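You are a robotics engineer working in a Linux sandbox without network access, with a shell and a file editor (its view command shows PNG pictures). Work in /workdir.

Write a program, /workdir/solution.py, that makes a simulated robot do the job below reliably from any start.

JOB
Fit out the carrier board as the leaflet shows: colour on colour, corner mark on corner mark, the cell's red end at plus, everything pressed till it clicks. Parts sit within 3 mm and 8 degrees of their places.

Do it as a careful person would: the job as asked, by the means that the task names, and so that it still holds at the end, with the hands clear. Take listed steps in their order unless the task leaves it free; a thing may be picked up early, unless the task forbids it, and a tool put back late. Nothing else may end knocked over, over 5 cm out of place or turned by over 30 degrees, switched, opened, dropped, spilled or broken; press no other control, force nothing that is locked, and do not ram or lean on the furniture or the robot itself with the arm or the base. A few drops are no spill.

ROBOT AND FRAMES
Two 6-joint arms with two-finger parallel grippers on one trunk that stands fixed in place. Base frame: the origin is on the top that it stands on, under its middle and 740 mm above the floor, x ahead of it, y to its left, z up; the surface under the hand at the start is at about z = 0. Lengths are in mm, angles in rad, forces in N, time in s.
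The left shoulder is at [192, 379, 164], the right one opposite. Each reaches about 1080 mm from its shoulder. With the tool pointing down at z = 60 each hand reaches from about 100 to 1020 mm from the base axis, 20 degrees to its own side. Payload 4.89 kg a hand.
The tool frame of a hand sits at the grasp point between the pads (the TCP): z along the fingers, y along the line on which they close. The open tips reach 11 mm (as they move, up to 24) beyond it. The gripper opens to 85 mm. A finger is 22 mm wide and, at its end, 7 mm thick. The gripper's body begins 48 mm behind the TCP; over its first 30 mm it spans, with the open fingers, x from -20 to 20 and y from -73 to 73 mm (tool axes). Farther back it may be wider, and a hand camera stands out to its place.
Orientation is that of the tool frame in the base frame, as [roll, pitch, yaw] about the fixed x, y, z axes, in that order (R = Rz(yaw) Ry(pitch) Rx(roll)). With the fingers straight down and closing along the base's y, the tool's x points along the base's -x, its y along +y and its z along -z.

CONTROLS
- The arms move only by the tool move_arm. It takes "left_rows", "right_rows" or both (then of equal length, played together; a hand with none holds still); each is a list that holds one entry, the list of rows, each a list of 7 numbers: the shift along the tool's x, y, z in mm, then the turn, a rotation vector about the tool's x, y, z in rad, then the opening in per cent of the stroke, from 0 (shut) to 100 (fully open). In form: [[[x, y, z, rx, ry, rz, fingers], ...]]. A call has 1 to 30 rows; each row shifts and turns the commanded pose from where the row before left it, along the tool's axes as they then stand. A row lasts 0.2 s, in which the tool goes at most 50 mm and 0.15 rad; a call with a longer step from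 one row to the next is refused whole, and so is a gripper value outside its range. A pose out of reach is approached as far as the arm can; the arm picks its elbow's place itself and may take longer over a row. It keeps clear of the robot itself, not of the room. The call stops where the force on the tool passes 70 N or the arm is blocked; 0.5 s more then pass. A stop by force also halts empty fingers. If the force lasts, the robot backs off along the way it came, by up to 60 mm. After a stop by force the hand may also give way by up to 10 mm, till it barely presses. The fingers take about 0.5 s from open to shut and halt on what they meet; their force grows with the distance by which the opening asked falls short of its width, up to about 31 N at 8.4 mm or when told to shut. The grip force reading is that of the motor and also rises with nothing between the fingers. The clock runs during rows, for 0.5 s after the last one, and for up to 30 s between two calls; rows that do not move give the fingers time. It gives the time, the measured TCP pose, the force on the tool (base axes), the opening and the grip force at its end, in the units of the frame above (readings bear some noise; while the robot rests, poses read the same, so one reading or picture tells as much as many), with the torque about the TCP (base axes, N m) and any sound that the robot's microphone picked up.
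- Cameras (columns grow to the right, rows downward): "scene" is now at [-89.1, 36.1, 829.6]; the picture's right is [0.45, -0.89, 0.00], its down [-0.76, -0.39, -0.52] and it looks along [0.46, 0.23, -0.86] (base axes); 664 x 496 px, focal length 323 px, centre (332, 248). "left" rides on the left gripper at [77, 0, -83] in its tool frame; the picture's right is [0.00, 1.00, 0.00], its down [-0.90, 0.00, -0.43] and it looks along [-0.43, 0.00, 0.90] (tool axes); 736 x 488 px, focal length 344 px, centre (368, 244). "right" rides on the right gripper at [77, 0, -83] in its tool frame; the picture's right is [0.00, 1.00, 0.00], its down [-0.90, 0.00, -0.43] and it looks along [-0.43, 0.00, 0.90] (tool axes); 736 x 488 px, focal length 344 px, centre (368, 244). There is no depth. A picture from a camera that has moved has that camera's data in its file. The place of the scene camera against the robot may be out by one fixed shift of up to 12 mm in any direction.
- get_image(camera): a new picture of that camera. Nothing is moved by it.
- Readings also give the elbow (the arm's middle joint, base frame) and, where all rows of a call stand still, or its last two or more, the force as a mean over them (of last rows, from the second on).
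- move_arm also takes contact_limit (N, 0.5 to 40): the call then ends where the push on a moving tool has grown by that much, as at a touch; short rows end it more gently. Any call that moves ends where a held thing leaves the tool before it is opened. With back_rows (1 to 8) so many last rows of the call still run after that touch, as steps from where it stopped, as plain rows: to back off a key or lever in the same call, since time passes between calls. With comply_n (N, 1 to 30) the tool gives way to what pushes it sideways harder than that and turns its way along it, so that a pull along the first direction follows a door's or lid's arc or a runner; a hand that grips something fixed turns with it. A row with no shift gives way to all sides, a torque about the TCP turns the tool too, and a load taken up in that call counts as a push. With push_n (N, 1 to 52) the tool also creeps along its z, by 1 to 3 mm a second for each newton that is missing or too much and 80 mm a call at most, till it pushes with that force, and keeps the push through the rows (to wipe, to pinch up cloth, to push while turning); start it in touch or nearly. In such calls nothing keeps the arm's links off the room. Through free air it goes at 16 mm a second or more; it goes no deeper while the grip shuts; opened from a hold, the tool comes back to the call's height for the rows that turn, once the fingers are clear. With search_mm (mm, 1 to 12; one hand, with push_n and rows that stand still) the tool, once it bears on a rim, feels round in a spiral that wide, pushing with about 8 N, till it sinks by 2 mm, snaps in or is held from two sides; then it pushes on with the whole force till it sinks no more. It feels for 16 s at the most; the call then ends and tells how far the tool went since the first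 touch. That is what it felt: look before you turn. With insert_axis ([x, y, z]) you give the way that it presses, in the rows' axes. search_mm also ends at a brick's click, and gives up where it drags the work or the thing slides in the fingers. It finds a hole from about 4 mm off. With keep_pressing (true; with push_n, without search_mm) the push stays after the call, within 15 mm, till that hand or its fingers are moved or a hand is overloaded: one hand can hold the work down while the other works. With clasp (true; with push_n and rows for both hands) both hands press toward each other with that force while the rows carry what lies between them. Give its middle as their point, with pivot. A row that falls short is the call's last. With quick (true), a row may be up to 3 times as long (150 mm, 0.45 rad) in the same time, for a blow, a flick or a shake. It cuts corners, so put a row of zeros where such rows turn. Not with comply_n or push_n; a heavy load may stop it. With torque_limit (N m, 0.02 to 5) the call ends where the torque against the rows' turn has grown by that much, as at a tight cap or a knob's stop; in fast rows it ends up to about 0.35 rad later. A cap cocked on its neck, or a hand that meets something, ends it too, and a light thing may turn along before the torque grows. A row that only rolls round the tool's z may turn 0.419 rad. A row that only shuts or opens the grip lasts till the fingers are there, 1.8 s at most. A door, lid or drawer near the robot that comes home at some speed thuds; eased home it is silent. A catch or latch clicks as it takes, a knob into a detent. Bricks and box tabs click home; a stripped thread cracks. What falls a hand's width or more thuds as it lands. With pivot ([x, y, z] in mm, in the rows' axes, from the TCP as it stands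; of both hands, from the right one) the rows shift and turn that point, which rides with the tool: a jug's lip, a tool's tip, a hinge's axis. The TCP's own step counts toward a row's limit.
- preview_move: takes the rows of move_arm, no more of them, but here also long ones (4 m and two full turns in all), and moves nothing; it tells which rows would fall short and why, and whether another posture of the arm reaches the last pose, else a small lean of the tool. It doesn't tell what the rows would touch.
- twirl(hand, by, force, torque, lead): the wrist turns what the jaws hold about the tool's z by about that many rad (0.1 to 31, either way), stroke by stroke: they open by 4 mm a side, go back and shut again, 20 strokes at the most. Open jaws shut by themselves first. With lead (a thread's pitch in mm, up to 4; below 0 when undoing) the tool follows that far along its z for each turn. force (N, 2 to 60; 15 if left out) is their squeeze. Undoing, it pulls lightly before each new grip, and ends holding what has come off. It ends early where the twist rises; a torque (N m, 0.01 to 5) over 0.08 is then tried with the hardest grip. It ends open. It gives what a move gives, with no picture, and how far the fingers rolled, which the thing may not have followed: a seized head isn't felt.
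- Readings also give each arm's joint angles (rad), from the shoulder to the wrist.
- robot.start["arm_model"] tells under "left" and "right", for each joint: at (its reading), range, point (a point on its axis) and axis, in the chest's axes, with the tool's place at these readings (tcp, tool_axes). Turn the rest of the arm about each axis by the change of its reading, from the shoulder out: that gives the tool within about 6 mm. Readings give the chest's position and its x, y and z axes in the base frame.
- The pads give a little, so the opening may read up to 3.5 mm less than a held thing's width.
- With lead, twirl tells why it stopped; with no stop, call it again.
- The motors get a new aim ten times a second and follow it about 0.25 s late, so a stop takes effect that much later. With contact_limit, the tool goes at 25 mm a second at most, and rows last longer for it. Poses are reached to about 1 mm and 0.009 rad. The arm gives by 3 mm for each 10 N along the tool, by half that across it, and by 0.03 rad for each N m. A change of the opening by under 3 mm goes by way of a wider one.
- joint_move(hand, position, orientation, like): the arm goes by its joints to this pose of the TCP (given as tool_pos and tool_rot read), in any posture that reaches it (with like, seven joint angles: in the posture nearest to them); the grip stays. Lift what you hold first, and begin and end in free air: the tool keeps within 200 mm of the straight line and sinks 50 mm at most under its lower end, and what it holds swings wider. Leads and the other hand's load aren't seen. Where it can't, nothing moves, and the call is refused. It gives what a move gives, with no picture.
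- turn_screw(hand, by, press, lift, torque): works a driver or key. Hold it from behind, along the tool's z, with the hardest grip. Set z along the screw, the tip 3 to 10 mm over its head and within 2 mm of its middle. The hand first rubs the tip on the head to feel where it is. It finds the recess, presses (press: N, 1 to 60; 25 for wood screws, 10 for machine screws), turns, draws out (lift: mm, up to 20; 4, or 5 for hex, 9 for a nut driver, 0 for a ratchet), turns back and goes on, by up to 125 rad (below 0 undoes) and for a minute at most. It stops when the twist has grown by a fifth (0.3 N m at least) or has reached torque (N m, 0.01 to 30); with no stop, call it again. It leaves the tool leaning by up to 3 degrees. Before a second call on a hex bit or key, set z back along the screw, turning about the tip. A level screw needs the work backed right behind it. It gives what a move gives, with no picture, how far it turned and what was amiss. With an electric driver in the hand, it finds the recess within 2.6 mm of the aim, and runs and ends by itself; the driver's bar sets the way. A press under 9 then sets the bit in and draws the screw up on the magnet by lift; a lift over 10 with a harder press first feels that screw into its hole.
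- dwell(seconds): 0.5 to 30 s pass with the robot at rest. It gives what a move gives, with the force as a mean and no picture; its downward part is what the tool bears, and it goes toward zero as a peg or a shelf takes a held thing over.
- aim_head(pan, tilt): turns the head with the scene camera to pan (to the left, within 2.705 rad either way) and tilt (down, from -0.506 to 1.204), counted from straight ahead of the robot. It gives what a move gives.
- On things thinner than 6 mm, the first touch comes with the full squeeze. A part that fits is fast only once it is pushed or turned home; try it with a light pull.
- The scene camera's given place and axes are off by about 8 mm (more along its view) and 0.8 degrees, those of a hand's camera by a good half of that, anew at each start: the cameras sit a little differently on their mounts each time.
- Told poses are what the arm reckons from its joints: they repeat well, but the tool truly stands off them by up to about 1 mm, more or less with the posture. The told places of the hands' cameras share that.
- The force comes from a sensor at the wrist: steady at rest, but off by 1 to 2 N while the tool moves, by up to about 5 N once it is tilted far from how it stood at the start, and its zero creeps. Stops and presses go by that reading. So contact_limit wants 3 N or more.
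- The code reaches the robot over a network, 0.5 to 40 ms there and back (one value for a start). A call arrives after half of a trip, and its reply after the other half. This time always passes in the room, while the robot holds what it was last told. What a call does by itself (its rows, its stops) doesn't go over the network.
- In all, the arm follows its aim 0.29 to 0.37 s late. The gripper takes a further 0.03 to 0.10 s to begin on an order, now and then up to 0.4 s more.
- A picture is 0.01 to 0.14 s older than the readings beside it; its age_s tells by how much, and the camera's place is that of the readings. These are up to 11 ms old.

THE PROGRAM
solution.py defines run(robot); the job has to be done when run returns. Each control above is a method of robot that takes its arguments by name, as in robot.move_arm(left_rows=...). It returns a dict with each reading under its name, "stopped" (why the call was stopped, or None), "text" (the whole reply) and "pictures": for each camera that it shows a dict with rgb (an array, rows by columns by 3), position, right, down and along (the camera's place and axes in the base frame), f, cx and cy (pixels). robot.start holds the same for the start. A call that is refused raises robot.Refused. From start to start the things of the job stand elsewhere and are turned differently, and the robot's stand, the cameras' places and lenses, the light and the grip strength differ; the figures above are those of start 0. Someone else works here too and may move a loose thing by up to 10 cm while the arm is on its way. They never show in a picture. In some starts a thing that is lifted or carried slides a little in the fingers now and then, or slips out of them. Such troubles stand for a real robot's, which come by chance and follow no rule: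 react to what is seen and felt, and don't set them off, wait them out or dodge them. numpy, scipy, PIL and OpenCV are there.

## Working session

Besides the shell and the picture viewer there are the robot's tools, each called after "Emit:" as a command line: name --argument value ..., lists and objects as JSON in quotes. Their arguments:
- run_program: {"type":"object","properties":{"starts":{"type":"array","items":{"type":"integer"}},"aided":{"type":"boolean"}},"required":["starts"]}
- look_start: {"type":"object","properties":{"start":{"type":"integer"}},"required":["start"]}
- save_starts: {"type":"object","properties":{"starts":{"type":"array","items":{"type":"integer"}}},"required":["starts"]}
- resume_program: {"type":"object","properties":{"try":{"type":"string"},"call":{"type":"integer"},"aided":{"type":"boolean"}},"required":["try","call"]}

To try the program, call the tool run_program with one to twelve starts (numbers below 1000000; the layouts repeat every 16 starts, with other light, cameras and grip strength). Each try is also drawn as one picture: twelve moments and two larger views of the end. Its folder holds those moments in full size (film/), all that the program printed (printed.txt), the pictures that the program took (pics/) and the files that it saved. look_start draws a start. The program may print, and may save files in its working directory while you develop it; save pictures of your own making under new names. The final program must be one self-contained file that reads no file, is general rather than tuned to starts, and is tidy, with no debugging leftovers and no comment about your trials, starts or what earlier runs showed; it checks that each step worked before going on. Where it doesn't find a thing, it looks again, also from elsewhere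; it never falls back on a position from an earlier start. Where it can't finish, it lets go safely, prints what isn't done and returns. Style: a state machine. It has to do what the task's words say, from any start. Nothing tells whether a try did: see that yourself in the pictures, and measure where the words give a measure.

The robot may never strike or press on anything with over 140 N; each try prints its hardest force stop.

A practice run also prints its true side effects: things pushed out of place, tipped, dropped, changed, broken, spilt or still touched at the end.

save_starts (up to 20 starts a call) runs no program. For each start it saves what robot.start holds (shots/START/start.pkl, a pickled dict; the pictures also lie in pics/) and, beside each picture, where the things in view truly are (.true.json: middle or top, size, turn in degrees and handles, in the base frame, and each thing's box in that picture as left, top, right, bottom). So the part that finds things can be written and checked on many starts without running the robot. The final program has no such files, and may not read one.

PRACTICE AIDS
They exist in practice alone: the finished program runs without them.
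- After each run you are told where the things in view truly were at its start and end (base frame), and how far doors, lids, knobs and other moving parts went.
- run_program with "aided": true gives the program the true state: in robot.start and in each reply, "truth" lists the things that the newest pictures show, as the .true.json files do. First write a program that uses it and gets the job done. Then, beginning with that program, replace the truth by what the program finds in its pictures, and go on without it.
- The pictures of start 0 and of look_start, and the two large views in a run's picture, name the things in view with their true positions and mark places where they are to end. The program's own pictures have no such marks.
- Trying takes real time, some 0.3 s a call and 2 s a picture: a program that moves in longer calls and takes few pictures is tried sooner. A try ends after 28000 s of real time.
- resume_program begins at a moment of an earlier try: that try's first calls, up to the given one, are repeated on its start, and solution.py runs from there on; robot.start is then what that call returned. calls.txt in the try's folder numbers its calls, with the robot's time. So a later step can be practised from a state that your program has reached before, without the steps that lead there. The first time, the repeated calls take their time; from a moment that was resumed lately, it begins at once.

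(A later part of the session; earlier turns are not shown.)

```bash
cd /workdir; cat src/50_table.py
```

```text
# ---------------------------------------------------------------------------------------------
# What is known about the table
# ---------------------------------------------------------------------------------------------

SURE = 0.4      # the agreement from which a sighting is believed


@dataclass(eq=False)
class Sighting:
    kind: Kind
    pose: Pose
    score: float

    @property
    def centre(self):
        return self.pose(self.kind.shape.centre)


def peaks(values, plane, least):
    """The points of a grid at which the values peak, the highest first."""
    tops = (values >= cv2.dilate(values, np.ones((13, 13), np.uint8))) & (values > least)
    return plane[tops][np.argsort(-values[tops])]


class Table:
    """Where the leaflet, the board, the trays and the loose parts were last seen."""

    def __init__(self):
        self.leaflet = None
        self.board = None
        self.trays = []
        self.sightings = []
        self.fitted = []
        self.board_shape = board_shape(self.fitted)

    def mark_fitted(self, step):
        self.fitted.append(step)
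        self.board_shape = board_shape(self.fitted)

    def wanted(self):
        return list(dict.fromkeys(step[0] for step in STEPS if step not in self.fitted))

    def over_board(self, points, margin=0):
        return (abs(self.board.local(points))[..., :2] < self.board_shape.high[:2] + margin).all(-1)

    def floor_at(self, point):
        if self.over_board(point):
            return BOARD_TOP
        in_tray = any((abs(tray.local(point))[:2] < TRAY.high[:2]).all() for tray in self.trays)
        return TRAY_FLOOR if in_tray else 0.0

    def on_floor(self, point):
        return np.array([point[0], point[1], self.floor_at(point)])

    def surroundings(self, point, radius=90, apart=()):
        """Everything solid near a point, as one Solid; without the sightings apart."""
        prisms = [EASEL.placed(self.leaflet)]
        if self.over_board(point, radius):
            prisms += self.board_shape.placed(self.board)
        for tray in self.trays:
            prisms += TRAY.placed(tray)
        for sighting in self.sightings:
            if sighting not in apart and sighting.score > 0.8 * SURE:
                prisms += sighting.kind.shape.placed(sighting.pose)
        near = [prism for prism in prisms if prism.distance(point) < radius]
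        return Solid([box(0, 0, 5000, 5000, -50, 0, 'grey'), *near])

    def open_ground(self, view, points):
        """Which points a view shows that are neither under the board nor behind the leaflet or the wall."""
        eye = view.camera.p
        screens = Solid([prism.placed(self.leaflet) for prism in (EASEL, *WALLS)]
                        + [box(0, 0, 290, 186, 0, BOARD_TOP, 'resist').placed(self.board)])
        return view.shows(points) & (screens.cast(eye, points)[0] > norm(points - eye))

    def blots(self, view):
        """Spots on the board that do not show the paint that belongs there."""
        local = grid(np.arange(-138, 139, 2.0), np.arange(-86, 87, 2.0), 8)
        plane, eye = self.board(local), self.board.local(view.camera.p)
        paints = np.array([self.board_shape.cast(eye, row)[1] for row in local])
        colours, odd = view.sample(view.project(plane), 1.0), np.zeros(paints.shape)
        for paint in np.unique(self.board_shape.paint):
            odd[paints == paint] = 1 - likeness(colours[paints == paint], paint)
        return peaks(cv2.GaussianBlur(odd * view.shows(plane), (0, 0), 2), plane, 0.4)[:12]

    def specks(self, view, around, radius):
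        """Spots near a point that stand out from the plain ground about them."""
        span = np.arange(-radius, radius + 1, 2.0)
        plane = grid(around[0] + span, around[1] + span, 10)
        colours = view.sample(view.project(plane), 1.0)
        ground = cv2.medianBlur(np.clip(colours, 0, 255).astype(np.uint8), 41).astype(np.float32)
        sight = plane - view.camera.p
        usable = self.open_ground(view, plane) & (norm(sight[..., :2]) < -1.4 * sight[..., 2])
        odd = cv2.GaussianBlur(norm(colours - ground) / (norm(ground) + 30) * usable, (0, 0), 1.8)
        return peaks(odd * usable, plane, 0.07)[:45]

    def scan(self, view, around, radius, kinds=None, tumbled=False):
        """Note the loose parts that a view shows near a point."""
        span = np.linspace(-1, 1, 21)
        blots = [blot for blot in self.blots(view) if norm(blot - around) < radius] if tumbled else []
        for speck in [*self.specks(view, around, radius), *blots]:
            for kind in kinds or self.wanted():
                shape = kind.shape
                colours = view.sample(view.project(speck + grid(span, span) * shape.radius))
                if likeness(colours, shape.paint[0]).mean() < (0.01 if tumbled else 0.08):
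                    continue
                rotations = all_rotations(shape) if tumbled else upright_rotations(shape)
                hits = search(shape, [view], self.on_floor(speck), 0.6 * shape.radius + 7, rotations, 2)
                if hits[0][0] > 0.6:
                    score, pose = best_fit(shape, [view], [pose for _, pose in hits], RESTING, (3, 2))
                    self.note(Sighting(kind, pose, score))

    def is_loose(self, sighting):
        """Whether a sighting can be of a loose part: not sunk in the board, nor one that is fitted already."""
        centre = self.board.local(sighting.centre)
        twins = [norm(centre[:2] - (x, y)) for kind, x, y in self.fitted if kind is sighting.kind]
        return min(twins, default=np.inf) > 14 and not (centre[2] < 1 and self.over_board(sighting.centre, -3))

    def is_fixture(self, sighting, views):
        """Whether a sighting is only of the board itself: the edges that the part would hide are there to be seen."""
        def support(view):
            board = refine(self.board_shape, self.board, [view], slack((3, 3, 0.1), (0.002, 0.002, 0.01)), (4, 2),
                           lambda points: norm(points - sighting.centre) < 100)
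            return Outline(near, board, view, lambda points: part.cast(view.camera.p, points)[0] < np.inf).support(board)

        part, centre = Solid(sighting.kind.shape.placed(sighting.pose)), self.board.local(sighting.centre)
        if not self.over_board(sighting.centre):
            return False
        near = Shape([prism for prism in self.board_shape.prisms if prism.distance(centre) < 50])
        return np.mean([support(view) for view in views]) > 0.45

    def is_piece(self, sighting):
        """Whether a sighting is only a piece of a larger part, as the cell's red end looks like a cap."""
        return any(other.kind.shape.radius > sighting.kind.shape.radius and other.score > max(SURE, 0.9 * sighting.score)
                   and other.kind.shape.distance(other.pose.local(sighting.centre)) < 1 for other in self.sightings)

    def note(self, new):
        """Keep a sighting, unless a better one explains the same spot."""
        def rivals(old):
            gap = norm((old.centre - new.centre)[:2])
            return gap < max(old.kind.shape.radius, new.kind.shape.radius) * 0.6

        if new.score > 0.5 * SURE and self.is_loose(new):
            same = [old for old in self.sightings if old.kind is new.kind and rivals(old)]
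            if all(old.score < new.score for old in same):
                self.sightings = [old for old in self.sightings if old not in same] + [new]

    def forget(self, point, radius):
        self.sightings = [old for old in self.sightings if norm((old.centre - point)[:2]) > radius]


def identify(kind, views, around, reach):
    """Find how a part lies near a point of the ground, from two close views."""
    def guesses(rotations, keep):
        return [pose for view, perch in itertools.product(views, perches)
                for _, pose in search(shape, [view], around + Z * perch, reach, rotations, keep)]

    shape, flat, on_board = kind.shape, [], around[2] >= BOARD_TOP
    perches = (0, 7, 14) if on_board else (0,)      # it may lie on sockets or on other parts
    score, pose = best_fit(shape, views, guesses(upright_rotations(shape), 3), FREE)
    if score < 1.3 * SURE or pose.tilt > 0.15 or upside_down(shape, pose, views):
        if shape.axis is Z:
            flat = guesses([np.eye(3), DOWN], 2) + guesses(turn(ALL_ROUND[:, None] * Z) @ turn(X * PI / 2), 4)
        score, pose = best_fit(shape, views, [pose, *flat, *guesses(all_rotations(shape), 8)], FREE, (9, 6, 3, 2))
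        score, pose = best_fit(shape, views, [pose, pose @ Pose.flat(0, 0, 0, PI)], FREE, (3, 2))
    if pose.tilt < 0.2:
        level = pose.turned(swing(pose.R[:, 2], Z), pose(shape.centre))
        sight, drop = np.mean([view.camera.p for view in views], 0) - level.p, level.p[2] - around[2]
        flat.append(level.shifted(-sight * drop / sight[2]) if abs(drop) < 7 else level)
    if flat:
        flat_score, flat_pose = best_fit(shape, views, flat, UPRIGHT, (5, 3, 2))
        on_ground = 0 if pose.tilt < 0.06 else 0.8 if shape.axis is Z else 0.96
        if flat_score > score * (0.96 if on_board else on_ground):
            score, pose = flat_score, flat_pose
    if upside_down(shape, pose, views):
        pose = pose.turned(turn(pose.R[:, 0] * PI), pose(shape.centre))
    return Sighting(kind, pose, score)


def upside_down(shape, pose, views):
    """Whether a knob's or cap's bore, a dark disc, is at the end that the pose takes for its top."""
    circle, votes = np.column_stack([np.cos(ALL_ROUND), np.sin(ALL_ROUND), 0 * ALL_ROUND]), 0
    for view, (end, level) in itertools.product(views, ((1, shape.high[2]), (-1, 0))):
        facing = end * unit(pose.local(view.camera.p) - Z * level)[2]
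        rings = pose(np.array([1.4, 2.2, 4.6, 5.4])[:, None, None] * circle + Z * level)
        if facing > 0.1 and view.shows(rings).all():
            inner, outer = np.split(norm(view.sample(view.project(rings), 0.4)) + 10, 2)
            shade = 1 - np.percentile(inner, 25) / np.percentile(outer, 30)
            votes += end * np.clip(shade - 0.08, -0.08, 0.16) * (facing - 0.1)
    return shape.axis is Z and votes > 0


def seating(kind, home, view, clicked):
    """How a part sits in its socket: its outline's support, and its pose. A module may sit askew, high or low."""
    low, high = [home], [home @ Pose(p=Z * (kind.rest - kind.seat))]
    if kind.spread:
        low += [home @ Pose(turn(0.17 * axis), Z * 1.5) for axis in (X, -X, Y, -Y)]
        high += [high[0] @ Pose(turn(X * rock)) for rock in (-0.3, 0.3, -0.55, 0.55)]
    freedom, fits = slack((0.2, 0.35, 1), (0.1, 0.06, 0.015), home.R), []
    for guess, bonus in zip(low + high, [0.15] + [0.1] * (len(low) - 1) + [0] * len(high)):
        part = refine(kind.shape, guess, [view], freedom, (5, 3, 2))
        fits.append((Outline(kind.shape, part, view).support(part) + bonus * clicked, part))
    return max(fits, key=lambda fit: fit[0])


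def landmarks(shape, board, view, half=22, reach=24):
    """Match a drawing of each part's place with a view. Gives those places on the board, and their pixels."""
    eye, span = board.local(view.camera.p), np.arange(-half - reach, half + reach + 1)
    places, pixels = [], []
    for _, x, y in STEPS:
        plane = grid(x + span, y + span)
        inner = plane[reach:-reach, reach:-reach]
        if view.shows(board(inner)).mean() > 0.7:
            drawn = cv2.GaussianBlur(PAINT_RGB[shape.cast(eye, inner)[1]], (0, 0), 0.8)
            seen = view.project(board(plane))
            _, score, _, (column, row) = cv2.minMaxLoc(cv2.matchTemplate(view.sample(seen), drawn, cv2.TM_CCOEFF_NORMED))
            if score > 0.5:
                places.append((x, y, 0))
                pixels.append(seen[row + half, column + half])
    return np.reshape(places, (-1, 3)), np.reshape(pixels, (-1, 2))


def locate_board(shape, board, view, freedom, use=None):
    """The board as one view shows it, from a guess that may be 20 mm out: its outline's support, and its pose."""
    def fit(guess):
        pose = refine(shape, guess, [view], freedom, (8, 4, 2), use)
        return Outline(shape, pose, view).support(pose), pose

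    def moved(step):
        return board.turned(turn(step[3:]), board.p).shifted(step[:3])

    def misses(step):
        return np.append(view.project(moved(step)(places)) - pixels, freedom @ step)

    first = fit(board)
    if first[0] > 0.62:
        return first
    (places, pixels), step = landmarks(shape, board, view), np.zeros(6)
    for loss in ('soft_l1', 'cauchy'):
        step = least_squares(misses, step, loss=loss, f_scale=2, x_scale='jac').x
    return max(first, fit(moved(step)), key=lambda found: found[0])


def calibrate(shape, views, board):
    """Learn a hand camera's mount and colour balance from views of the board. Gives the board's pose."""
    lens = views[0].lens
    corners = grid([-130, 130], [-80, 80]).reshape(-1, 3)

    def unpack(values):
        return Pose(turn(values[3:6]), values[:3]), Pose.flat(*values[6:8], BOARD_TOP, values[8])

    def misses(values):
        mount, place = unpack(values)
        return np.ravel([(view.told @ mount)(points) - place(corners) for view, points in zip(views, seen)])

    for _ in range(2):
        seen = [view.camera.local(locate_board(shape, board, view, slack(10, 0.02))[1](corners)) for view in views]
        start = np.concatenate([lens.mount.p, rotvec(lens.mount.R), board.p[:2], [board.yaw]])
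        lens.mount, board = unpack(least_squares(misses, start, loss='cauchy', x_scale='jac').x)
    marks = board([prism.top.mean(0) for prism in shape.prisms if len(prism.top) == 3])
    colours = np.vstack([view.sample(view.project(marks)[None], 0.3)[0][view.shows(marks)] for view in views])
    lens.balance = neutral_balance(colours / lens.balance)
    return board


# ---------------------------------------------------------------------------------------------
# Grasps
# ---------------------------------------------------------------------------------------------

SQUEEZE = 5.0       # how much less than a part's width the fingers are asked for while carrying


@dataclass
class Grasp:
    hand: Pose      # the tool in the part's frame
    width: float
    lean: float     # of the tool from the part's upright, about the line on which the fingers close
    cost: float


@dataclass
class Plan:
    arm: Arm
    grasp: Grasp
    pick: Pose      # the part as it lies
    opening: float  # of the fingers on their way to it
    goal: Pose      # the part as it is let go: on the board in the board's frame, else in the robot's
    direct: bool    # whether it goes on the board, or is only set down to be taken anew
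    cost: float


def bite(shape, hand, tip):
    """What fingers that reach so far close on: its middle and width, and how far it lies within both pads."""
    points = hand.local(shape.points)
    inside, across = np.minimum(11 - abs(points[:, 0]), tip - points[:, 2]), points[:, 1]
    low, high = across.min(where=inside > -1, initial=0), across.max(where=inside > -1, initial=0)
    touched = [points[(abs(across - side) < 0.2) & (inside > 1), ::2] for side in (low, high)]
    if not all(len(side) and np.ptp(side, axis=0).max() > 2.5 for side in touched):
        return 0, 0, 0
    return (low + high) / 2, round(high - low), min(inside[abs(across - side) < 0.2].max() for side in (low, high))


@functools.lru_cache(maxsize=None)
def grasps(kind, upright):
    """Ways to hold a part, the best first: those in which it can be fitted, or else any by which it can be moved."""
    shape, found = kind.shape, []
    frames = [turn(Z * quarter * PI / 2) @ DOWN for quarter in range(1 if shape.axis is Z else 4)]
    leans, offsets, depths = (0, 12, 22), (0, 4, 7.5, 13, 20), kind.depths
    if not upright:
        frames += [] if kind.spread or shape.axis is X else [frame @ turn(X * PI / 2) for frame in frames]
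        leans, offsets = range(0, 181, 15), np.linspace(0, min(1.3 * shape.radius, 21), 8)
        depths = np.arange(8, -4.1, -1.5)
    for frame, lean, offset, depth in itertools.product(frames, np.radians(both_ways(leans)), both_ways(offsets), depths):
        rotation = frame @ turn(Y * lean)
        tips = Pose(rotation, Z * kind.hold - rotation @ (offset, 0, -depth))
        middle, width, within = bite(shape, tips, 0)
        if within > 2.4 and width > SQUEEZE:
            cost = 3 * abs(lean) * upright + 0.2 * abs(offset) + np.interp(within, (2.4, 3.9, 5.5, 7, 11), (11, 2, 0.7, 0.2, 0))
            found.append(Grasp(tips.shifted(rotation @ (0, middle, -finger_reach(width))), width, lean, cost))
    return sorted(found, key=lambda grasp: grasp.cost)


def both_ways(values):
    return sorted({sign * value for value in values for sign in (1, -1)}, key=abs)


def alike(shape, pose):
    """The poses that a shape cannot be told apart in."""
    axis, centre = pose.R @ (Z if shape.axis is None else shape.axis), pose(shape.centre)
    level = np.cross(Z, axis)
    if shape.axis is not None and norm(level) > 0.02:
        spin = np.arctan2(np.cross(pose.R[:, 1], level) @ axis, pose.R[:, 1] @ level)
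        pose = pose.turned(turn(axis * spin), centre)
    return [pose.turned(turn(axis * spin), centre) for spin in shape.spins]


def finger_room(solid, tool, width, opening):
    """The least gap between the hand and the things about, as the fingers close."""
    hand = hand_shape(width, opening)
    points = tool(hand.points)
    points = points[points[:, 2] < max(CLUTTER_TOP, points[:, 2].min() + 3)]
    return min(solid.distance(points).min(), hand.distance(tool.local(solid.corners)).min())


def leavings(kind, grasp):
    """Poses in which a held part can be left at the origin, with their costs: best upright, else on its side."""
    leans = np.radians(both_ways((0, 15, 30, 45, 55)))
    rotations = turn(leans[:, None] * Y) @ DOWN @ grasp.hand.R.T
    tilts, topple = np.arccos(np.clip(rotations[:, 2, 2], -1, 1)), 1.65 if kind.spread else 1.9
    foot = (rotations[:, 2] @ kind.shape.points.T).min(1)
    tips = (rotations[:, 2] @ grasp.hand(fingertips(grasp.width)).T).min(1)
    hover = np.maximum(0.5, foot - tips + 2.5)
    costs = (1.5 * abs(leans) + 0.5 * hover + 3 * np.minimum(tilts, topple) + 8 * (tilts > 0.6) + 15 * (tilts > topple)
             + 50 * (hover > 9))
    for index in np.argsort(costs):
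        middle = rotations[index] @ kind.shape.centre
        yield costs[index], Pose(rotations[index], (-middle[0], -middle[1], hover[index] - foot[index]))


def approach(tool):
    """The direction from which the fingers come: from above, along their pads."""
    return unit(Z - tool.R[:, 1] * tool.R[2, 1])


class Planner:
    """Chooses the arm and the grasp for a part, and where to let go of it."""

    def __init__(self, workspace, table):
        self.workspace, self.table = workspace, table
        self.tried = []     # the tool poses in which the present part has been taken or set in so far
        self.misses = 0     # how often the fingers have failed to get it where it lies now

    def staleness(self, tool):
        """A cost for being like what has been tried before."""
        cost = 0
        for old in self.tried:
            gap, angle = norm(tool.p - old.p), norm(rotvec(old.R.T @ tool.R))
            cost += 2 * (gap < 12 and abs(tool.R[:, 1] @ old.R[:, 1]) > 0.85)
            cost += 3 * np.exp(-(gap / 8) ** 2 - (angle / 0.2) ** 2)
        return cost

    def stances(self, arm, parts, grasp, solid, gaps, least):
        """For those poses of a part at which the arm can hold it so: (cost, wrist roll, pose, opening)."""
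        def promising(tool):
            return tool.R[2, 2] < -0.33 and abs(tool.R[2, 1]) < 0.72 and solid.distance(tool(tips)).min() > least

        tips = fingertips(grasp.width)
        parts = [part for part in parts if promising(part @ grasp.hand)]
        if not parts:
            return []
        tools = [part @ grasp.hand for part in parts]
        room = np.minimum(*(self.workspace.clearance(arm, [tool.shifted(approach(tool) * rise) for tool in tools],
                                                     -9, grasp.width + 2 * gaps[0]) for rise in (0, 50)))
        found = []
        for part, tool, spare, roll in zip(parts, tools, room, arm.rolls(tools)):
            if spare > 0:
                fit, gap = max((min(finger_room(solid, tool, grasp.width, grasp.width + 2 * gap), gap - 1), gap)
                               for gap in gaps)
                if fit > least:
                    cost = (1.5 * max(0, 2.5 - fit) + max(0, 25 - spare) / 12 + 2 * max(0, abs(roll) - 2.6)
                            + 2 * norm(tool.R[:2, 2]) + 10 * max(0, tool.R[2, 2] + 0.68) + self.staleness(tool))
                    found.append((cost, roll, part, grasp.width + 2 * gap))
        return found

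    def picks(self, arm, sighting, grasp, solid):
        return self.stances(arm, alike(sighting.kind.shape, sighting.pose), grasp, solid, (4, 2.4, 1.5), 0.3)

    def direct(self, sighting, step, near_arm):
        """The best plan that takes a part from where it lies to its place on the board, or None."""
        kind, x, y = step
        board, best = self.table.board, None
        site = board @ Pose.flat(x, y, kind.rest - 0.5)
        here = self.table.surroundings(sighting.centre, apart=[sighting])
        there = self.table.surroundings(site.p, apart=self.table.sightings)
        for grasp, arm in itertools.product(grasps(kind, True), self.workspace.arms):
            if grasp.cost > (best.cost if best else 7):
                break
            picks = self.picks(arm, sighting, grasp, here)
            seats = self.stances(arm, alike(kind.shape, site), grasp, there, (3.5,), 0) if picks else []
            for (pick_cost, pick_roll, part, opening), (seat_cost, seat_roll, seat, _) in itertools.product(picks, seats):
                cost = grasp.cost + pick_cost + 0.3 * seat_cost + 0.15 * abs(pick_roll - seat_roll) + (arm is not near_arm)
                if best is None or cost < best.cost:
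                    best = Plan(arm, grasp, part, opening, Pose(board.R.T @ seat.R, (x, y, kind.seat)), True, cost)
        return best

    def free_spot(self, arm, sighting):
        """A clear piece of ground near a part that this arm reaches, and if it can be, the other one too."""
        table = self.table
        spots = table.leaflet(grid(np.arange(-500, 501, 20), np.arange(-560, -150, 20)).reshape(-1, 3))
        robot = np.vstack([MAST[:1]] + [each.pedestal[:1] for each in self.workspace.arms])
        room = np.minimum(table.surroundings(spots.mean(0), 1000).distance(spots + Z * 60),
                          (norm(spots[:, None] - robot[:, :3]) - robot[:, 3]).min(1) - 60)
        standing = Solid([prism for prism in table.surroundings(spots.mean(0), 1000, [sighting]).prisms
                          if max(prism.top[:, 2].max(), prism.bottom[:, 2].max()) > TRAY_FLOOR + 1])
        room = np.minimum(room, standing.distance(spots + Z * 6))
        strain = [np.maximum(0, abs(norm((spots - each.shoulder)[:, :2]) - 560) - 230)
                  for each in (arm, self.workspace.other(arm))]
        cost = 40 * np.maximum(0, 55 - room) + 20 * strain[0] + 5 * strain[1] + norm(spots - sighting.centre)
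        if sighting.kind.shape.axis is not None:    # a tray keeps it from rolling away
            cost += [400 * (table.floor_at(spot) != TRAY_FLOOR) for spot in spots]
        return table.on_floor(spots[cost.argmin()])

    def set_down(self, arm, kind, grasp, spot, solid):
        """Stances in which to leave a held part at a spot, as nearly upright as the hand allows."""
        for price, pose in leavings(kind, grasp):
            parts = [Pose.flat(*spot, step * PI / 6) @ pose for step in range(12)]
            found = self.stances(arm, parts, grasp, solid, (3.5,), 0.3)
            if found:
                return [(cost + price, roll, part) for cost, roll, part, _ in found]
        return []

    def aside(self, arm, held, grasp):
        """A pose on free ground in which to leave a held part, or None."""
        spot = self.free_spot(arm, held)
        rests = self.set_down(arm, held.kind, grasp, spot, self.table.surroundings(spot, 170))
        return min(rests, key=lambda rest: rest[0])[2] if rests else None

    def roundabout(self, sighting):
        """The best plan that only moves a part to free ground, and rights it as far as it can, or None."""
        def least_cost(grasp):
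            """The more often the fingers have missed the part, the more it matters that they come from straight above."""
            sink = max(-rotations[:, 2] @ grasp.hand.R[:, 2])
            return grasp.cost + 12 * self.misses * (1 - sink) if sink > 0.33 else np.inf

        kind, best = sighting.kind, None
        rotations = np.array([pose.R for pose in alike(kind.shape, sighting.pose)])
        options = [(cost + next(leavings(kind, grasp))[0], cost, grasp) for grasp in grasps(kind, False)
                   if (cost := least_cost(grasp)) < np.inf]
        here = self.table.surroundings(sighting.centre, 170, [sighting])
        for arm in self.workspace.arms:
            spot = self.free_spot(arm, sighting)
            there = self.table.surroundings(spot, 170, [sighting])
            for bound, base, grasp in sorted(options, key=lambda option: option[0]):
                if best and bound + 4 > best.cost:
                    break
                picks = [pick for pick in self.picks(arm, sighting, grasp, here) if not best or bound + pick[0] < best.cost]
                rests = self.set_down(arm, kind, grasp, spot, there) if picks else []
                for (pick_cost, pick_roll, part, opening), (rest_cost, rest_roll, rest) in itertools.product(picks, rests):
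                    cost = base + pick_cost + rest_cost + 0.15 * abs(pick_roll - rest_roll)
                    if best is None or cost < best.cost:
                        best = Plan(arm, grasp, part, opening, rest, False, cost)
        return best

    def thumb(self, step, near_arm, along):
        """An arm and a tool pose with the fingertips on top of a part that is home, so far along it."""
        kind, x, y = step
        top = self.table.board @ Pose.flat(x, y + along, kind.seat + kind.deck)
        tops = [top @ Pose.flat(0, 0, 0, yaw) for yaw in np.arange(0, 8, 4 if kind.spread else 1) * PI / 4]
        solid, options = self.table.surroundings(top.p, apart=self.table.sightings), []
        for lean, arm in itertools.product(np.radians([0, 3, -3, 6, -6, 12, -12, 22, -22]), self.workspace.arms):
            rotation = DOWN @ turn(Z * PI / 2) @ turn(Y * lean)
            hand = Pose(rotation, -rotation @ (-11 * np.sign(lean), 0, finger_reach(kind.spread)))
            for cost, roll, part, _ in self.stances(arm, tops, Grasp(hand, kind.spread, lean, 0), solid, (1.5,), -1):
                cost += 0.5 * abs(roll - arm.rolls([arm.pose])[0]) + 2 * (arm is not near_arm) + 60 * abs(lean)
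                options.append((cost, arm, part @ hand))
        if not options:
            raise Trouble(f'no hand can press on the {kind.name}')
        return min(options, key=lambda option: option[0])[1:]
```

```bash
cd /workdir; cat src/60_job.py
```

```text
# ---------------------------------------------------------------------------------------------
# The job, as a state machine: each state is a method that gives the next one
# ---------------------------------------------------------------------------------------------

ATTEMPTS = 20           # looks at a part, each followed by a try to fit it, before it is given up
PRESSES = 4             # on a part that does not go home, before it is taken out and set in anew
ENTERED = 3.2           # how far above its resting level a part may stop and yet be in its socket
CARRY_LEVEL = 48.0      # of a carried part's lowest point
MIDDLE, SIDES = [(0, -0.28)], [(-0.33, -0.15), (0.33, -0.15)]       # spots in a hand's picture


class Job:
    def __init__(self, robot):
        self.robot = robot
        self.workspace = Workspace(robot)
        self.table = Table()
        self.planner = Planner(self.workspace, self.table)
        self.waiting = list(STEPS)
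        self.arm = self.workspace.arms[0]
        self.step = self.kind = self.sighting = self.plan = self.last_seen = None
        self.held = None        # the held part in the tool's frame
        self.home = None        # the part's place, as the working hand sees it from close by
        self.attempts = self.presses = 0
        self.overview = []      # the first pictures of the table, each with the spot that it is aimed at
        self.hunt = iter(())    # the search for the present part
        self.worth = None       # the least score of a sighting that is worth a close look, and its greatest distance
        self.doubts = []        # spots at which the present part was sought in vain, each with a weight

    def run(self):
        state = self.find_leaflet
        while state:
            try:
                state = state()
            except (Trouble, self.robot.Refused) as trouble:
                print(f'{state.__name__}: {trouble}')
                state = self.after_trouble(state)
        for kind, x, y in STEPS:
            if (kind, x, y) not in self.table.fitted:
                print(f'Not done: the {kind.name} is not in its place.')

    def after_trouble(self, state):
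        """The state that follows one that has failed."""
        self.attempts += 0.5
        if state in (self.choose_grasp, self.pick):
            self.planner.misses += 1
            self.doubts.append((self.sighting.centre, 0.03 if self.plan else 0.15))
        if state == self.finish:
            return None
        if self.step is None:
            return self.find_board if self.table.leaflet and self.attempts < 1.5 else self.finish
        return self.finish if state == self.recover else self.recover

    # Getting to know the table

    def find_leaflet(self):
        """The leaflet, and the wall behind it, have to be known before an arm swings about."""
        picture = self.robot.start['pictures']['scene']
        for _ in range(4):
            view = self.workspace.view(picture, Lens())
            ground = grid(np.arange(80, 400, 10), np.arange(-600, 600, 10))
            view.lens.balance = neutral_balance(view.sample(view.project(ground))[view.shows(ground)])
            spots = grid(np.arange(0, 1250, 140), np.arange(-1190, 1200, 140)).reshape(-1, 3)
            in_frame = (abs(view.project(spots) - view.middle) < view.middle).all(1)
            spots = spots[in_frame & (abs(norm(spots) - 800) < 500)]
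            score, pose = best_fit(LEAFLET, [view], sweep(LEAFLET, [view], spots, 80, 8, 0.2), SLIDING, (6, 4, 2))
            if score > 0.26:
                self.table.leaflet = pose
                self.workspace.furnish(pose, 22)
                return self.find_board
            for arm in self.workspace.arms:
                east, north, _ = arm.pose.p - arm.shoulder
                inward = min(1.2, 0.35 - arm.sign * np.arctan2(north, east))
                place = arm.shoulder + (330 * np.cos(inward), -330 * np.sin(inward) * arm.sign, 240)
                arm.slide(arm.pose.shifted(Z * (place[2] - arm.pose.p[2])), 40)
                arm.slide(Pose(Posture(arm, place[None], -Z[None]).rotations(np.zeros(1))[0], place), 40)
            picture = self.robot.get_image(camera='scene')['pictures']['scene']
        raise Trouble('the leaflet is not to be seen')

    def cells(self, half_width, depth, spacing):
        """Points that cover the free table in front of the leaflet."""
        cells = self.table.leaflet(grid(np.arange(-half_width, half_width + 1, spacing),
                                        np.arange(-depth, depth - 640, spacing), 8).reshape(-1, 3))
        feet = np.vstack([MAST[:1]] + [arm.pedestal[:1] for arm in self.workspace.arms])
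        clear = (norm(cells[:, None] - feet[:, :3]) - feet[:, 3]).min(1)
        return cells[(clear > 25) & (self.workspace.furniture.distance(cells) > 8)]

    def cover(self, cells, distance, enough):
        """Take pictures from above, one by one, till no more than enough of the cells are unseen."""
        while len(cells) > enough:
            options = []
            for target, arm in itertools.product(cells[::len(cells) // 14 + 1], self.workspace.arms):
                for cost, pose in self.workspace.viewpoints(arm, target, distance, MIDDLE)[::2]:
                    camera = pose @ CAMERA_IN_TOOL
                    right, down, depth = camera.local(cells).T
                    seen = (abs(right) < 0.95 * depth) & (abs(down / depth + 0.28) < 0.37) & (depth < 1.15 * distance)
                    seen &= ~behind_balls(camera.p, cells, np.vstack([MAST, arm.posture([pose]).links()[0][0]]))
                    options.append((seen.sum() / (4 + cost), arm, pose, target))
            if not options:
                return
            _, arm, pose, target = max(options, key=lambda option: option[0])
            cells = cells[norm(cells - target) > 1]
            try:
                view = self.workspace.look_from(arm, [(0, pose)], target)
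            except Trouble:
                continue
            whole = view.shows(cells[:, None] + grid([-22, 22], [-22, 22]).reshape(-1, 3)).all(1)
            sight = cells - view.camera.p
            cells = cells[~(whole & (norm(sight[:, :2]) < -1.25 * sight[:, 2]))]
            yield view, target

    def find_board(self):
        """Look the table over from above, and find the board in those pictures."""
        shape, self.overview = self.table.board_shape, []
        for half_width, depth, distance in ((620, 600, 370), (800, 720, 450)):
            cells = self.cells(half_width, depth, 35)
            self.overview += self.cover(cells, distance, len(cells) // 16)
            views = [view for view, _ in self.overview]
            green = np.max([likeness(view.sample(view.project(cells + Z * 10)[None], 3)[0], shape.paint[0])
                            * view.shows(cells) for view in views], 0)
            amount = (norm(cells[:, None] - cells) < 110) @ green
            spot = cells[amount.argmax()] * (1, 1, 0)
            near = cells[norm(cells - spot) < 150]
            views = sorted(views, key=lambda view: -view.shows(near).sum())[:1]
            guesses = [pose for _, pose in search(shape, views, spot, 90, upright_rotations(shape), 3)]
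            score, pose = best_fit(shape, views, guesses, slack((30, 30, 6), (0.01, 0.01, 0.2)), (9, 5, 3, 2))
            if score > 0.25:
                self.table.board = Pose.flat(*pose.p[:2], BOARD_TOP, pose.yaw)
                return self.learn_cameras
        raise Trouble('the board is not to be seen')

    def learn_cameras(self):
        """Show the board to each hand's camera from all round, to learn how that camera sits."""
        table = self.table
        for arm in self.workspace.arms:
            views = []
            for distance in (260, 190, 260, 190):
                options = [(0.3 * cost + 4 * max([pose.R[:, 1] @ view.camera.R[:, 0] for view in views], default=0), pose)
                           for cost, pose in self.workspace.viewpoints(arm, table.board.p, distance, SIDES)]
                views.append(self.workspace.look_from(arm, options, table.board.p))
            table.board = calibrate(table.board_shape, views, table.board)
            if agreement(table.board_shape, table.board, views) < 0.3:
                raise Trouble(f"the {arm.side} camera's pictures of the board do not agree")
        return self.map_table

    def map_table(self):
        """With the cameras known, place the leaflet, the trays and the parts in the first pictures."""
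        table, views = self.table, [view for view, _ in self.overview]
        facing = sorted(views, key=lambda view: -view.shows(table.leaflet(LEAFLET.points)).sum())[:3]
        guesses = [table.leaflet @ Pose.flat(28 * x, 28 * y, 0, 0.08 * yaw)
                   for x, y, yaw in itertools.product((0, -1, 1), repeat=3)]
        _, table.leaflet = best_fit(LEAFLET, facing, guesses, SLIDING, (18, 9, 5, 3))
        self.workspace.furnish(table.leaflet, 4)
        for side in (-1, 1):
            guesses = search(TRAY, views, table.leaflet((side * 340, -300, 0)), 200, upright_rotations(TRAY), 4)
            _, tray = best_fit(TRAY, views, [pose for _, pose in guesses], SLIDING, (14, 7, 4, 2))
            if max(Outline(TRAY, tray, view).support(tray) for view in views) > 0.45:
                table.trays.append(tray)
        for view, target in self.overview:
            table.scan(view, target, 420)
        return self.next_step

    # Finding a part

    def next_step(self):
        self.step = self.waiting.pop(0) if self.waiting else None
        if self.step is None:
            return self.finish
        self.kind, self.attempts, self.doubts = self.step[0], 0, []
        self.planner = Planner(self.workspace, self.table)
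        self.begin_hunt(None)
        self.listen_anew()
        return self.find_part

    def begin_hunt(self, last_seen):
        self.last_seen, self.hunt = last_seen, self.further_views(last_seen)
        self.worth = next(self.hunt)

    def further_views(self, last_seen):
        """Look for the part near where it was, then ever wider. Yields which sightings are now worth a close look."""
        if last_seen is not None:
            yield SURE, 160
            cells = self.cells(800, 780, 25)
            for view, target in self.cover(cells[norm(cells - last_seen) < 125], 280, 2):
                self.table.scan(view, target, 300)
                yield SURE, 160
                self.table.scan(view, last_seen, 220, [self.kind], tumbled=True)
                yield SURE, 160
            yield 0.7 * SURE, 160
        yield 0.75 * SURE, None
        for distance, tumbled in ((360, False), (300, True)):
            for view, target in self.cover(self.cells(700, 720, 35), distance, 6):
                self.table.scan(view, target, 400, [self.kind] if tumbled else None, tumbled)
                yield SURE, None
            yield 0.6 * SURE, None

    def promise(self, sighting):
        """A sighting's score, less the doubts about its spot."""
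        return sighting.score - sum(weight for spot, weight in self.doubts if norm((spot - sighting.centre)[:2]) < 15)

    def find_part(self):
        """Choose the likeliest sighting of the part; without one, look again."""
        if self.attempts >= ATTEMPTS:
            print(f'The {self.kind.name} is given up.')
            return self.next_step
        least, reach = self.worth
        sightings = [each for each in self.table.sightings if each.kind is self.kind and self.promise(each) > least
                     and not self.table.is_piece(each) and (not reach or norm(each.centre - self.last_seen) < reach)]
        if sightings:
            self.sighting = max(sightings, key=self.promise)
            return self.inspect
        self.worth = next(self.hunt, None)
        if self.worth is None:
            print(f'The whole table has been searched for the {self.kind.name}.')
            self.attempts, self.doubts = self.attempts + ATTEMPTS / 3, []
            self.begin_hunt(self.last_seen)
        return self.find_part

    def close_views(self, target):
        """Two close pictures of a spot from different directions, by the hand that is better placed for that."""
        def options(arm, eye=None):
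            """Viewpoints; given where the first picture is taken from, those near it cost more."""
            def overlap(pose):
                return 0 if eye is None else 0.55 - norm(unit(pose(CAMERA_IN_TOOL.p) - target) - unit(eye - target))

            return [(cost + extra + 10 * max(0, overlap(pose)), pose)
                    for distance, spots, extra in ((175, SIDES, 0), (175, MIDDLE, 1.5), (230, SIDES + MIDDLE, 2.5))
                    for cost, pose in self.workspace.viewpoints(arm, target, distance, spots)]

        def awkwardness(arm):
            first, pose = min(options(arm), key=lambda option: option[0], default=(np.inf, arm.pose))
            second = min([cost for cost, _ in options(arm, pose(CAMERA_IN_TOOL.p))], default=np.inf)
            return first + second + abs(norm((target - arm.shoulder)[:2]) - 480) / 75

        for arm in sorted(self.workspace.arms, key=awkwardness):
            self.arm = arm
            try:
                view = self.workspace.look_from(arm, options(arm), target)
                return [view, self.workspace.look_from(arm, options(arm, view.camera.p), target)]
            except Trouble:
                continue
        raise Trouble('neither camera finds a place to look from')

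    def inspect(self):
        """Measure the part and what lies about it from close by."""
        table, expected = self.table, self.sighting
        table.sightings.remove(expected)
        views = self.close_views(expected.centre)
        self.sighting = identify(self.kind, views, table.on_floor(expected.centre), 16)
        found, centre = self.sighting.score > SURE and table.is_loose(self.sighting), self.sighting.centre
        if found and self.in_socket(self.sighting.pose):
            if self.presses < PRESSES:
                self.attempts += 1
                return self.judge(self.sighting.pose)
        elif found:
            table.forget(centre, 50)
            for view in views:
                table.scan(view, centre, 76)
            found = not table.is_piece(self.sighting) and not table.is_fixture(self.sighting, views)
        if not found:
            self.attempts += 0.1
            self.doubts.append((expected.centre, 0.12))
            if self.last_seen is None and expected.score > 1.25 * SURE:
                self.begin_hunt(expected.centre)
            return self.find_part
        self.attempts += 1
        self.begin_hunt(centre)
        table.forget(centre, 0.5 * min(self.kind.shape.high[:2] - self.kind.shape.low[:2]) + 5)
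        table.sightings = [sighting for sighting in table.sightings
                           if self.kind.shape.distance(self.sighting.pose.local(sighting.centre)) > 4] + [self.sighting]
        table.trays = [refine(TRAY, tray, views, slack((3, 3, 1e-3), (1e-5, 1e-5, 0.01)),
                              use=lambda points: norm(points - centre) < 120) for tray in table.trays]
        return self.find_bore if self.kind.shape.axis is Z and abs(self.sighting.pose.R[2, 2]) < 0.5 else self.choose_grasp

    def find_bore(self):
        """A knob or cap lies on its side: look at one of its ends to tell which way round it is."""
        shape, part, centre = self.kind.shape, self.sighting.pose, self.sighting.centre
        options = [(cost - 15 * min(0.7, abs(unit(pose(CAMERA_IN_TOOL.p) - centre) @ part.R[:, 2])), pose)
                   for cost, pose in self.workspace.viewpoints(self.arm, centre, 175, [(0, 0)])]
        if options:
            view = self.workspace.look_from(self.arm, options, centre)
            if upside_down(shape, refine(shape, part, [view], slack(1, 0.02), (3, 2)), [view]):
                self.sighting.pose = part.turned(turn(part.R[:, 0] * PI), centre)
        return self.choose_grasp

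    # Moving a part

    def choose_grasp(self):
        self.plan = self.planner.direct(self.sighting, self.step, self.arm) or self.planner.roundabout(self.sighting)
        if self.plan is None:
            raise Trouble(f'the fingers cannot get at the {self.kind.name}')
        self.arm = self.plan.arm
        return self.pick

    def pick(self):
        """Hover, see that the part is still there, go down gently and close the fingers."""
        arm, plan, shape = self.arm, self.plan, self.kind.shape
        tool = plan.pick @ plan.grasp.hand
        way = approach(tool)
        arm.opening = plan.opening
        self.planner.tried.append(tool)
        if self.workspace.travel(arm, tool.shifted(way * 45)):
            raise Trouble('the hand did not get above the part')
        view = self.workspace.look(arm)
        if view.shows(self.sighting.centre[None], 30)[0]:
            part = refine(shape, plan.pick, [view], slack((2, 2, 0.1), (1e-3, 1e-3, 0.02)), (5, 3, 2))
            score = Outline(shape, part, view).support(part)
            if score < 0.33 - 0.03 * self.attempts:
                self.planner.tried.pop()
                return self.find_part
            tool = part @ plan.grasp.hand
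        stopped = arm.slide(tool.shifted(way * 22), 12, rest=1) or arm.slide(tool, 2.5, contact_limit=5)
        if stopped and norm(arm.pose.p - tool.p) < 6:      # after a touch the hand stands off further than it need
            arm.slide(tool.shifted(way * 1.2), 1, contact_limit=4)
        held = plan.grasp.hand.inverse.shifted((tool.p - arm.pose.p) @ tool.R * (1, 0, 1))
        short, (_, _, within) = norm(arm.pose.p - tool.p), bite(shape, held.inverse, finger_reach(plan.grasp.width))
        if short > (5 if within > 3.8 else 2.2):
            raise Trouble('the fingers did not get down beside the part')
        arm.grip(plan.grasp.width - SQUEEZE)
        if abs(arm.width - plan.grasp.width) > 1.6:
            gripped = arm.width
            arm.grip(plan.opening)
            raise Trouble(f'the fingers closed to {gripped:.1f} mm on a part of {plan.grasp.width:.0f} mm')
        self.held, self.planner.misses, self.doubts = held, 0, []
        arm.load = self.held(list(itertools.product(*zip(shape.low, shape.high))))
        self.table.forget(self.sighting.centre, 3)
        self.listen_anew()
        return self.carry

    def holding(self):
        return self.held is not None and abs(self.arm.width - self.plan.grasp.width) < 2.5

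    def raised(self, tool):
        """The tool pose above this one at which the held part clears everything on the table."""
        return tool.shifted(Z * max(0, CARRY_LEVEL - tool(self.arm.load)[:, 2].min()))

    def carry(self):
        """Lift the part and take it, low and slowly, to above its goal."""
        arm, plan = self.arm, self.plan
        goal = self.table.board @ plan.goal if plan.direct else plan.goal
        for _ in range(3):
            stopped = (arm.slide(self.raised(arm.pose), 8)
                       or self.workspace.travel(arm, self.raised(goal @ self.held.inverse), 22))
            if stopped:
                arm.grip(arm.opening)
            if not self.holding():
                return self.slipped
            if not stopped:
                return self.align if plan.direct else self.put_down
        raise Trouble(f'carrying was stopped: {stopped}')

    def slipped(self):
        """The part has left the fingers: look for it below them."""
        print(f'The {self.kind.name} slipped out of the fingers.')
        part = self.arm.pose @ self.held
        self.let_go()
        return self.look_for_it_near(part)

    def look_for_it_near(self, part):
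        centre = part(self.kind.shape.centre)
        self.begin_hunt(self.table.on_floor(centre))
        self.table.sightings.append(Sighting(self.kind, part.shifted(self.last_seen + Z * 8 - centre), 1))
        return self.find_part

    def let_go(self, rise=45):
        """Open the fingers a little and draw them up."""
        arm = self.arm
        arm.grip(self.plan.grasp.width + 6)
        self.held, arm.load = None, np.zeros((0, 3))
        arm.slide(arm.pose.shifted(approach(arm.pose) * rise), 12, rest=2)

    def put_down(self):
        """Lower the held part till it touches, and leave it there."""
        arm = self.arm
        lowest = min(arm.pose(self.held(self.kind.shape.points))[:, 2].min(),
                     arm.pose(fingertips(arm.width))[:, 2].min() - 2)
        drop = lowest - self.table.floor_at(arm.pose(self.held.p))
        if arm.slide(arm.pose.shifted(-Z * drop), 2, contact_limit=4):
            arm.slide(arm.pose.shifted(Z), 2)
        part = arm.pose @ self.held
        self.let_go()
        return self.look_for_it_near(part)

    # Fitting a part

    def see_board(self, view):
        """The board as this hand sees it near the part's place, or None if it is no longer there."""
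        table, site = self.table, self.table.board((*self.step[1:], 0))
        score, board = locate_board(table.board_shape, table.board, view, slack((8, 8, 0.1), (0.002, 0.002, 0.04)),
                                    lambda points: norm(points - site) < 130)
        if score < (0.25 if norm(board((*self.step[1:], 0)) - site) < 3 else 0.42):
            return None
        table.board = Pose.flat(*board.p[:2], BOARD_TOP, board.yaw)
        return table.board.shifted(board((*self.step[1:], 0)) - table.board((*self.step[1:], 0)))

    def find_board_again(self):
        """The board has been moved: look for it from higher up."""
        table, shape, around = self.table, self.table.board_shape, self.table.board.p
        self.attempts += 1
        for distance in (280, 380):
            view = self.workspace.look_from(self.arm, self.workspace.viewpoints(self.arm, around, distance, MIDDLE), around)
            for _, guess in search(shape, [view], around * (1, 1, 0), 130, upright_rotations(shape), 2):
                score, board = locate_board(shape, guess, view, slack((20, 20, 0.1), (0.002, 0.002, 0.1)))
                if score > 0.42 and self.attempts < ATTEMPTS:
                    table.board = Pose.flat(*board.p[:2], BOARD_TOP, board.yaw)
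                    return self.carry if self.holding() else self.look_for_it_near(self.place(table.board))
        raise Trouble('the board is not where it was')

    def place(self, board):
        return board @ Pose.flat(*self.step[1:], self.kind.seat)

    def align(self):
        """See the held part, which may have slid or swung in the fingers, and the board in one picture."""
        arm, shape = self.arm, self.kind.shape
        view = self.workspace.look(arm)
        swings = () if shape.axis is Z else (-0.25, 0.25, -0.5, 0.5)
        freedom, fits = slack((2, 0.1, 0.1), (0.005, 0.02 if swings else 0.003, 0.003), arm.pose.R), []
        for slid, swung in [(slid, 0) for slid in (0, -3, 3, -6, 6)] + [(0, swung) for swung in swings]:
            guess = self.held.turned(turn(Y * swung), self.held(Z * self.kind.hold)).shifted(X * slid)
            part = refine(shape, arm.pose @ guess, [view], freedom)
            fits.append((Outline(shape, part, view).support(part) - 0.015 * abs(slid) - 0.15 * (swung != 0), part))
        score, part = max(fits, key=lambda fit: fit[0])
        self.held = arm.pose.inverse @ part
        view.hide(part(shape.points))
        board = self.see_board(view)
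        if board is None:
            return self.find_board_again
        self.home = board @ self.plan.goal
        return self.insert

    def insert(self):
        """Set the held part into its socket. A round one, or one that lands on the rim, feels its way in."""
        arm, kind = self.arm, self.kind
        resting = (self.home @ self.held.inverse).shifted(Z * (kind.rest - kind.seat))
        above = resting.shifted(Z * (kind.entry - kind.rest + 4))
        self.planner.tried.append(resting)
        if not arm.can_follow([above, resting]) or arm.follow([above.shifted(Z * 5), above], rest=1):
            raise Trouble(f'the {arm.side} arm does not get down to the socket')
        arm.slide(resting, 1.5, contact_limit=4)
        if self.holding() and (kind.shape.axis is Z or arm.pose.p[2] > resting.p[2] + ENTERED):
            arm.grip(0)
            arm.press(min(kind.push, 15), search_mm=3)
        if not self.holding():
            return self.slipped
        short = arm.pose.p[2] - resting.p[2]
        if short > ENTERED and not arm.clicked:
            raise Trouble(f'the {kind.name} does not enter its socket')
        self.let_go()
        return self.check_seat

    def check_seat(self):
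        """Look how the part sits in its socket."""
        kind, view = self.kind, self.workspace.look(self.arm)
        board = self.see_board(view)
        if board is None:
            return self.find_board_again
        home = self.place(board)
        score, part = seating(kind, home, view, self.clicked())
        return self.judge(part) if score > SURE and self.in_socket(part) else self.look_for_it_near(home)

    def in_socket(self, part):
        home = self.place(self.table.board)
        return any(pose.R[:, 0] @ home.R[:, 0] > 0.95 and pose.tilt < 0.75 and norm((pose.p - home.p)[:2]) < 4.5
                   for pose in alike(self.kind.shape, part))

    def listen_anew(self):
        self.presses = 0
        for arm in self.workspace.arms:
            arm.clicked = False

    def clicked(self):
        return any(arm.clicked for arm in self.workspace.arms)

    def judge(self, part):
        """A part is home once it has clicked and is seen to be down and level; after the last press, nearly so."""
        rise, tilt = part.p[2] - BOARD_TOP - self.kind.seat, part.tilt if self.kind.spread else 0
        down = rise < (1.3 if self.kind.spread else 2.2) and tilt < 0.078
        if down and self.clicked() or self.presses == PRESSES and rise < 2.5 and tilt < 0.11:
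            self.table.mark_fitted(self.step)
            return self.next_step
        self.sighting = Sighting(self.kind, part, 1)
        return self.press if self.presses < PRESSES else self.look_for_it_near(part)

    def press(self):
        """Press the part home with the fingertips; a module's raised end is first drawn level."""
        kind, part, home = self.kind, self.sighting.pose, self.place(self.table.board)
        self.table.forget(home.p, 25)
        high_end = np.sign(part.R[2, 1]) * min(kind.shape.high[1], 14) if kind.spread else 0
        askew = home.local(part.p)[2] < 3 and abs(part.R[2, 1]) > 0.04
        self.arm, tool = self.planner.thumb(self.step, self.arm, 0.5 * high_end * askew)
        arm, end = self.arm, (0, high_end, kind.deck)
        raised = (home.local(part(end)) - end) * (0.5, 1, 1) if kind.spread else Z * (kind.rest - kind.seat)
        touch = tool.shifted(home.R @ raised)
        arm.opening = kind.spread
        if self.workspace.travel(arm, touch.shifted(Z * 8), 14):
            raise Trouble('the hand did not get above the part')
        level = tool.shifted(home.R @ (raised[0], 0, min(raised[2], kind.rest - kind.seat - 1)))
        arm.follow(arm.line(arm.pose, touch, 2) + arm.line(touch, level, 1.5), contact_limit=12)
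        arm.press(kind.push + (0 if self.clicked() else 5 * self.presses), comply_n=2)
        self.presses += 1
        if arm.width > kind.spread + 3:     # the fingers have slid off to the part's sides, and would pull it out
            arm.grip(arm.width + 4)
        arm.slide(arm.pose.shifted(Z * 16), 10)
        arm.opening = 50
        arm.slide(tool.shifted(Z * 45), 12, rest=2)
        return self.check_seat

    # When something has gone wrong, and at the end

    def recover(self):
        """Set whatever is held aside, or else lift the hand; then start the part anew."""
        arm, plan = self.arm, self.plan
        if self.holding():
            goal = self.planner.aside(arm, Sighting(self.kind, arm.pose @ self.held, 1), plan.grasp) if plan.direct else None
            plan.goal, plan.direct = goal, False
            return self.carry if goal else self.put_down
        self.held, arm.load = None, np.zeros((0, 3))
        arm.slide(arm.pose.shifted(approach(arm.pose) * max(0, 80 - arm.pose.p[2])), 10)
        return self.find_part

    def finish(self):
        """Take both hands well clear of the work."""
        if self.table.board is not None:
            work = np.array([[*self.table.board.p, 120]])
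            for arm in [arm for arm in self.workspace.arms if not self.workspace.park(arm, work)]:
                self.workspace.park(arm, work)


def run(robot):
    Job(robot).run()
```

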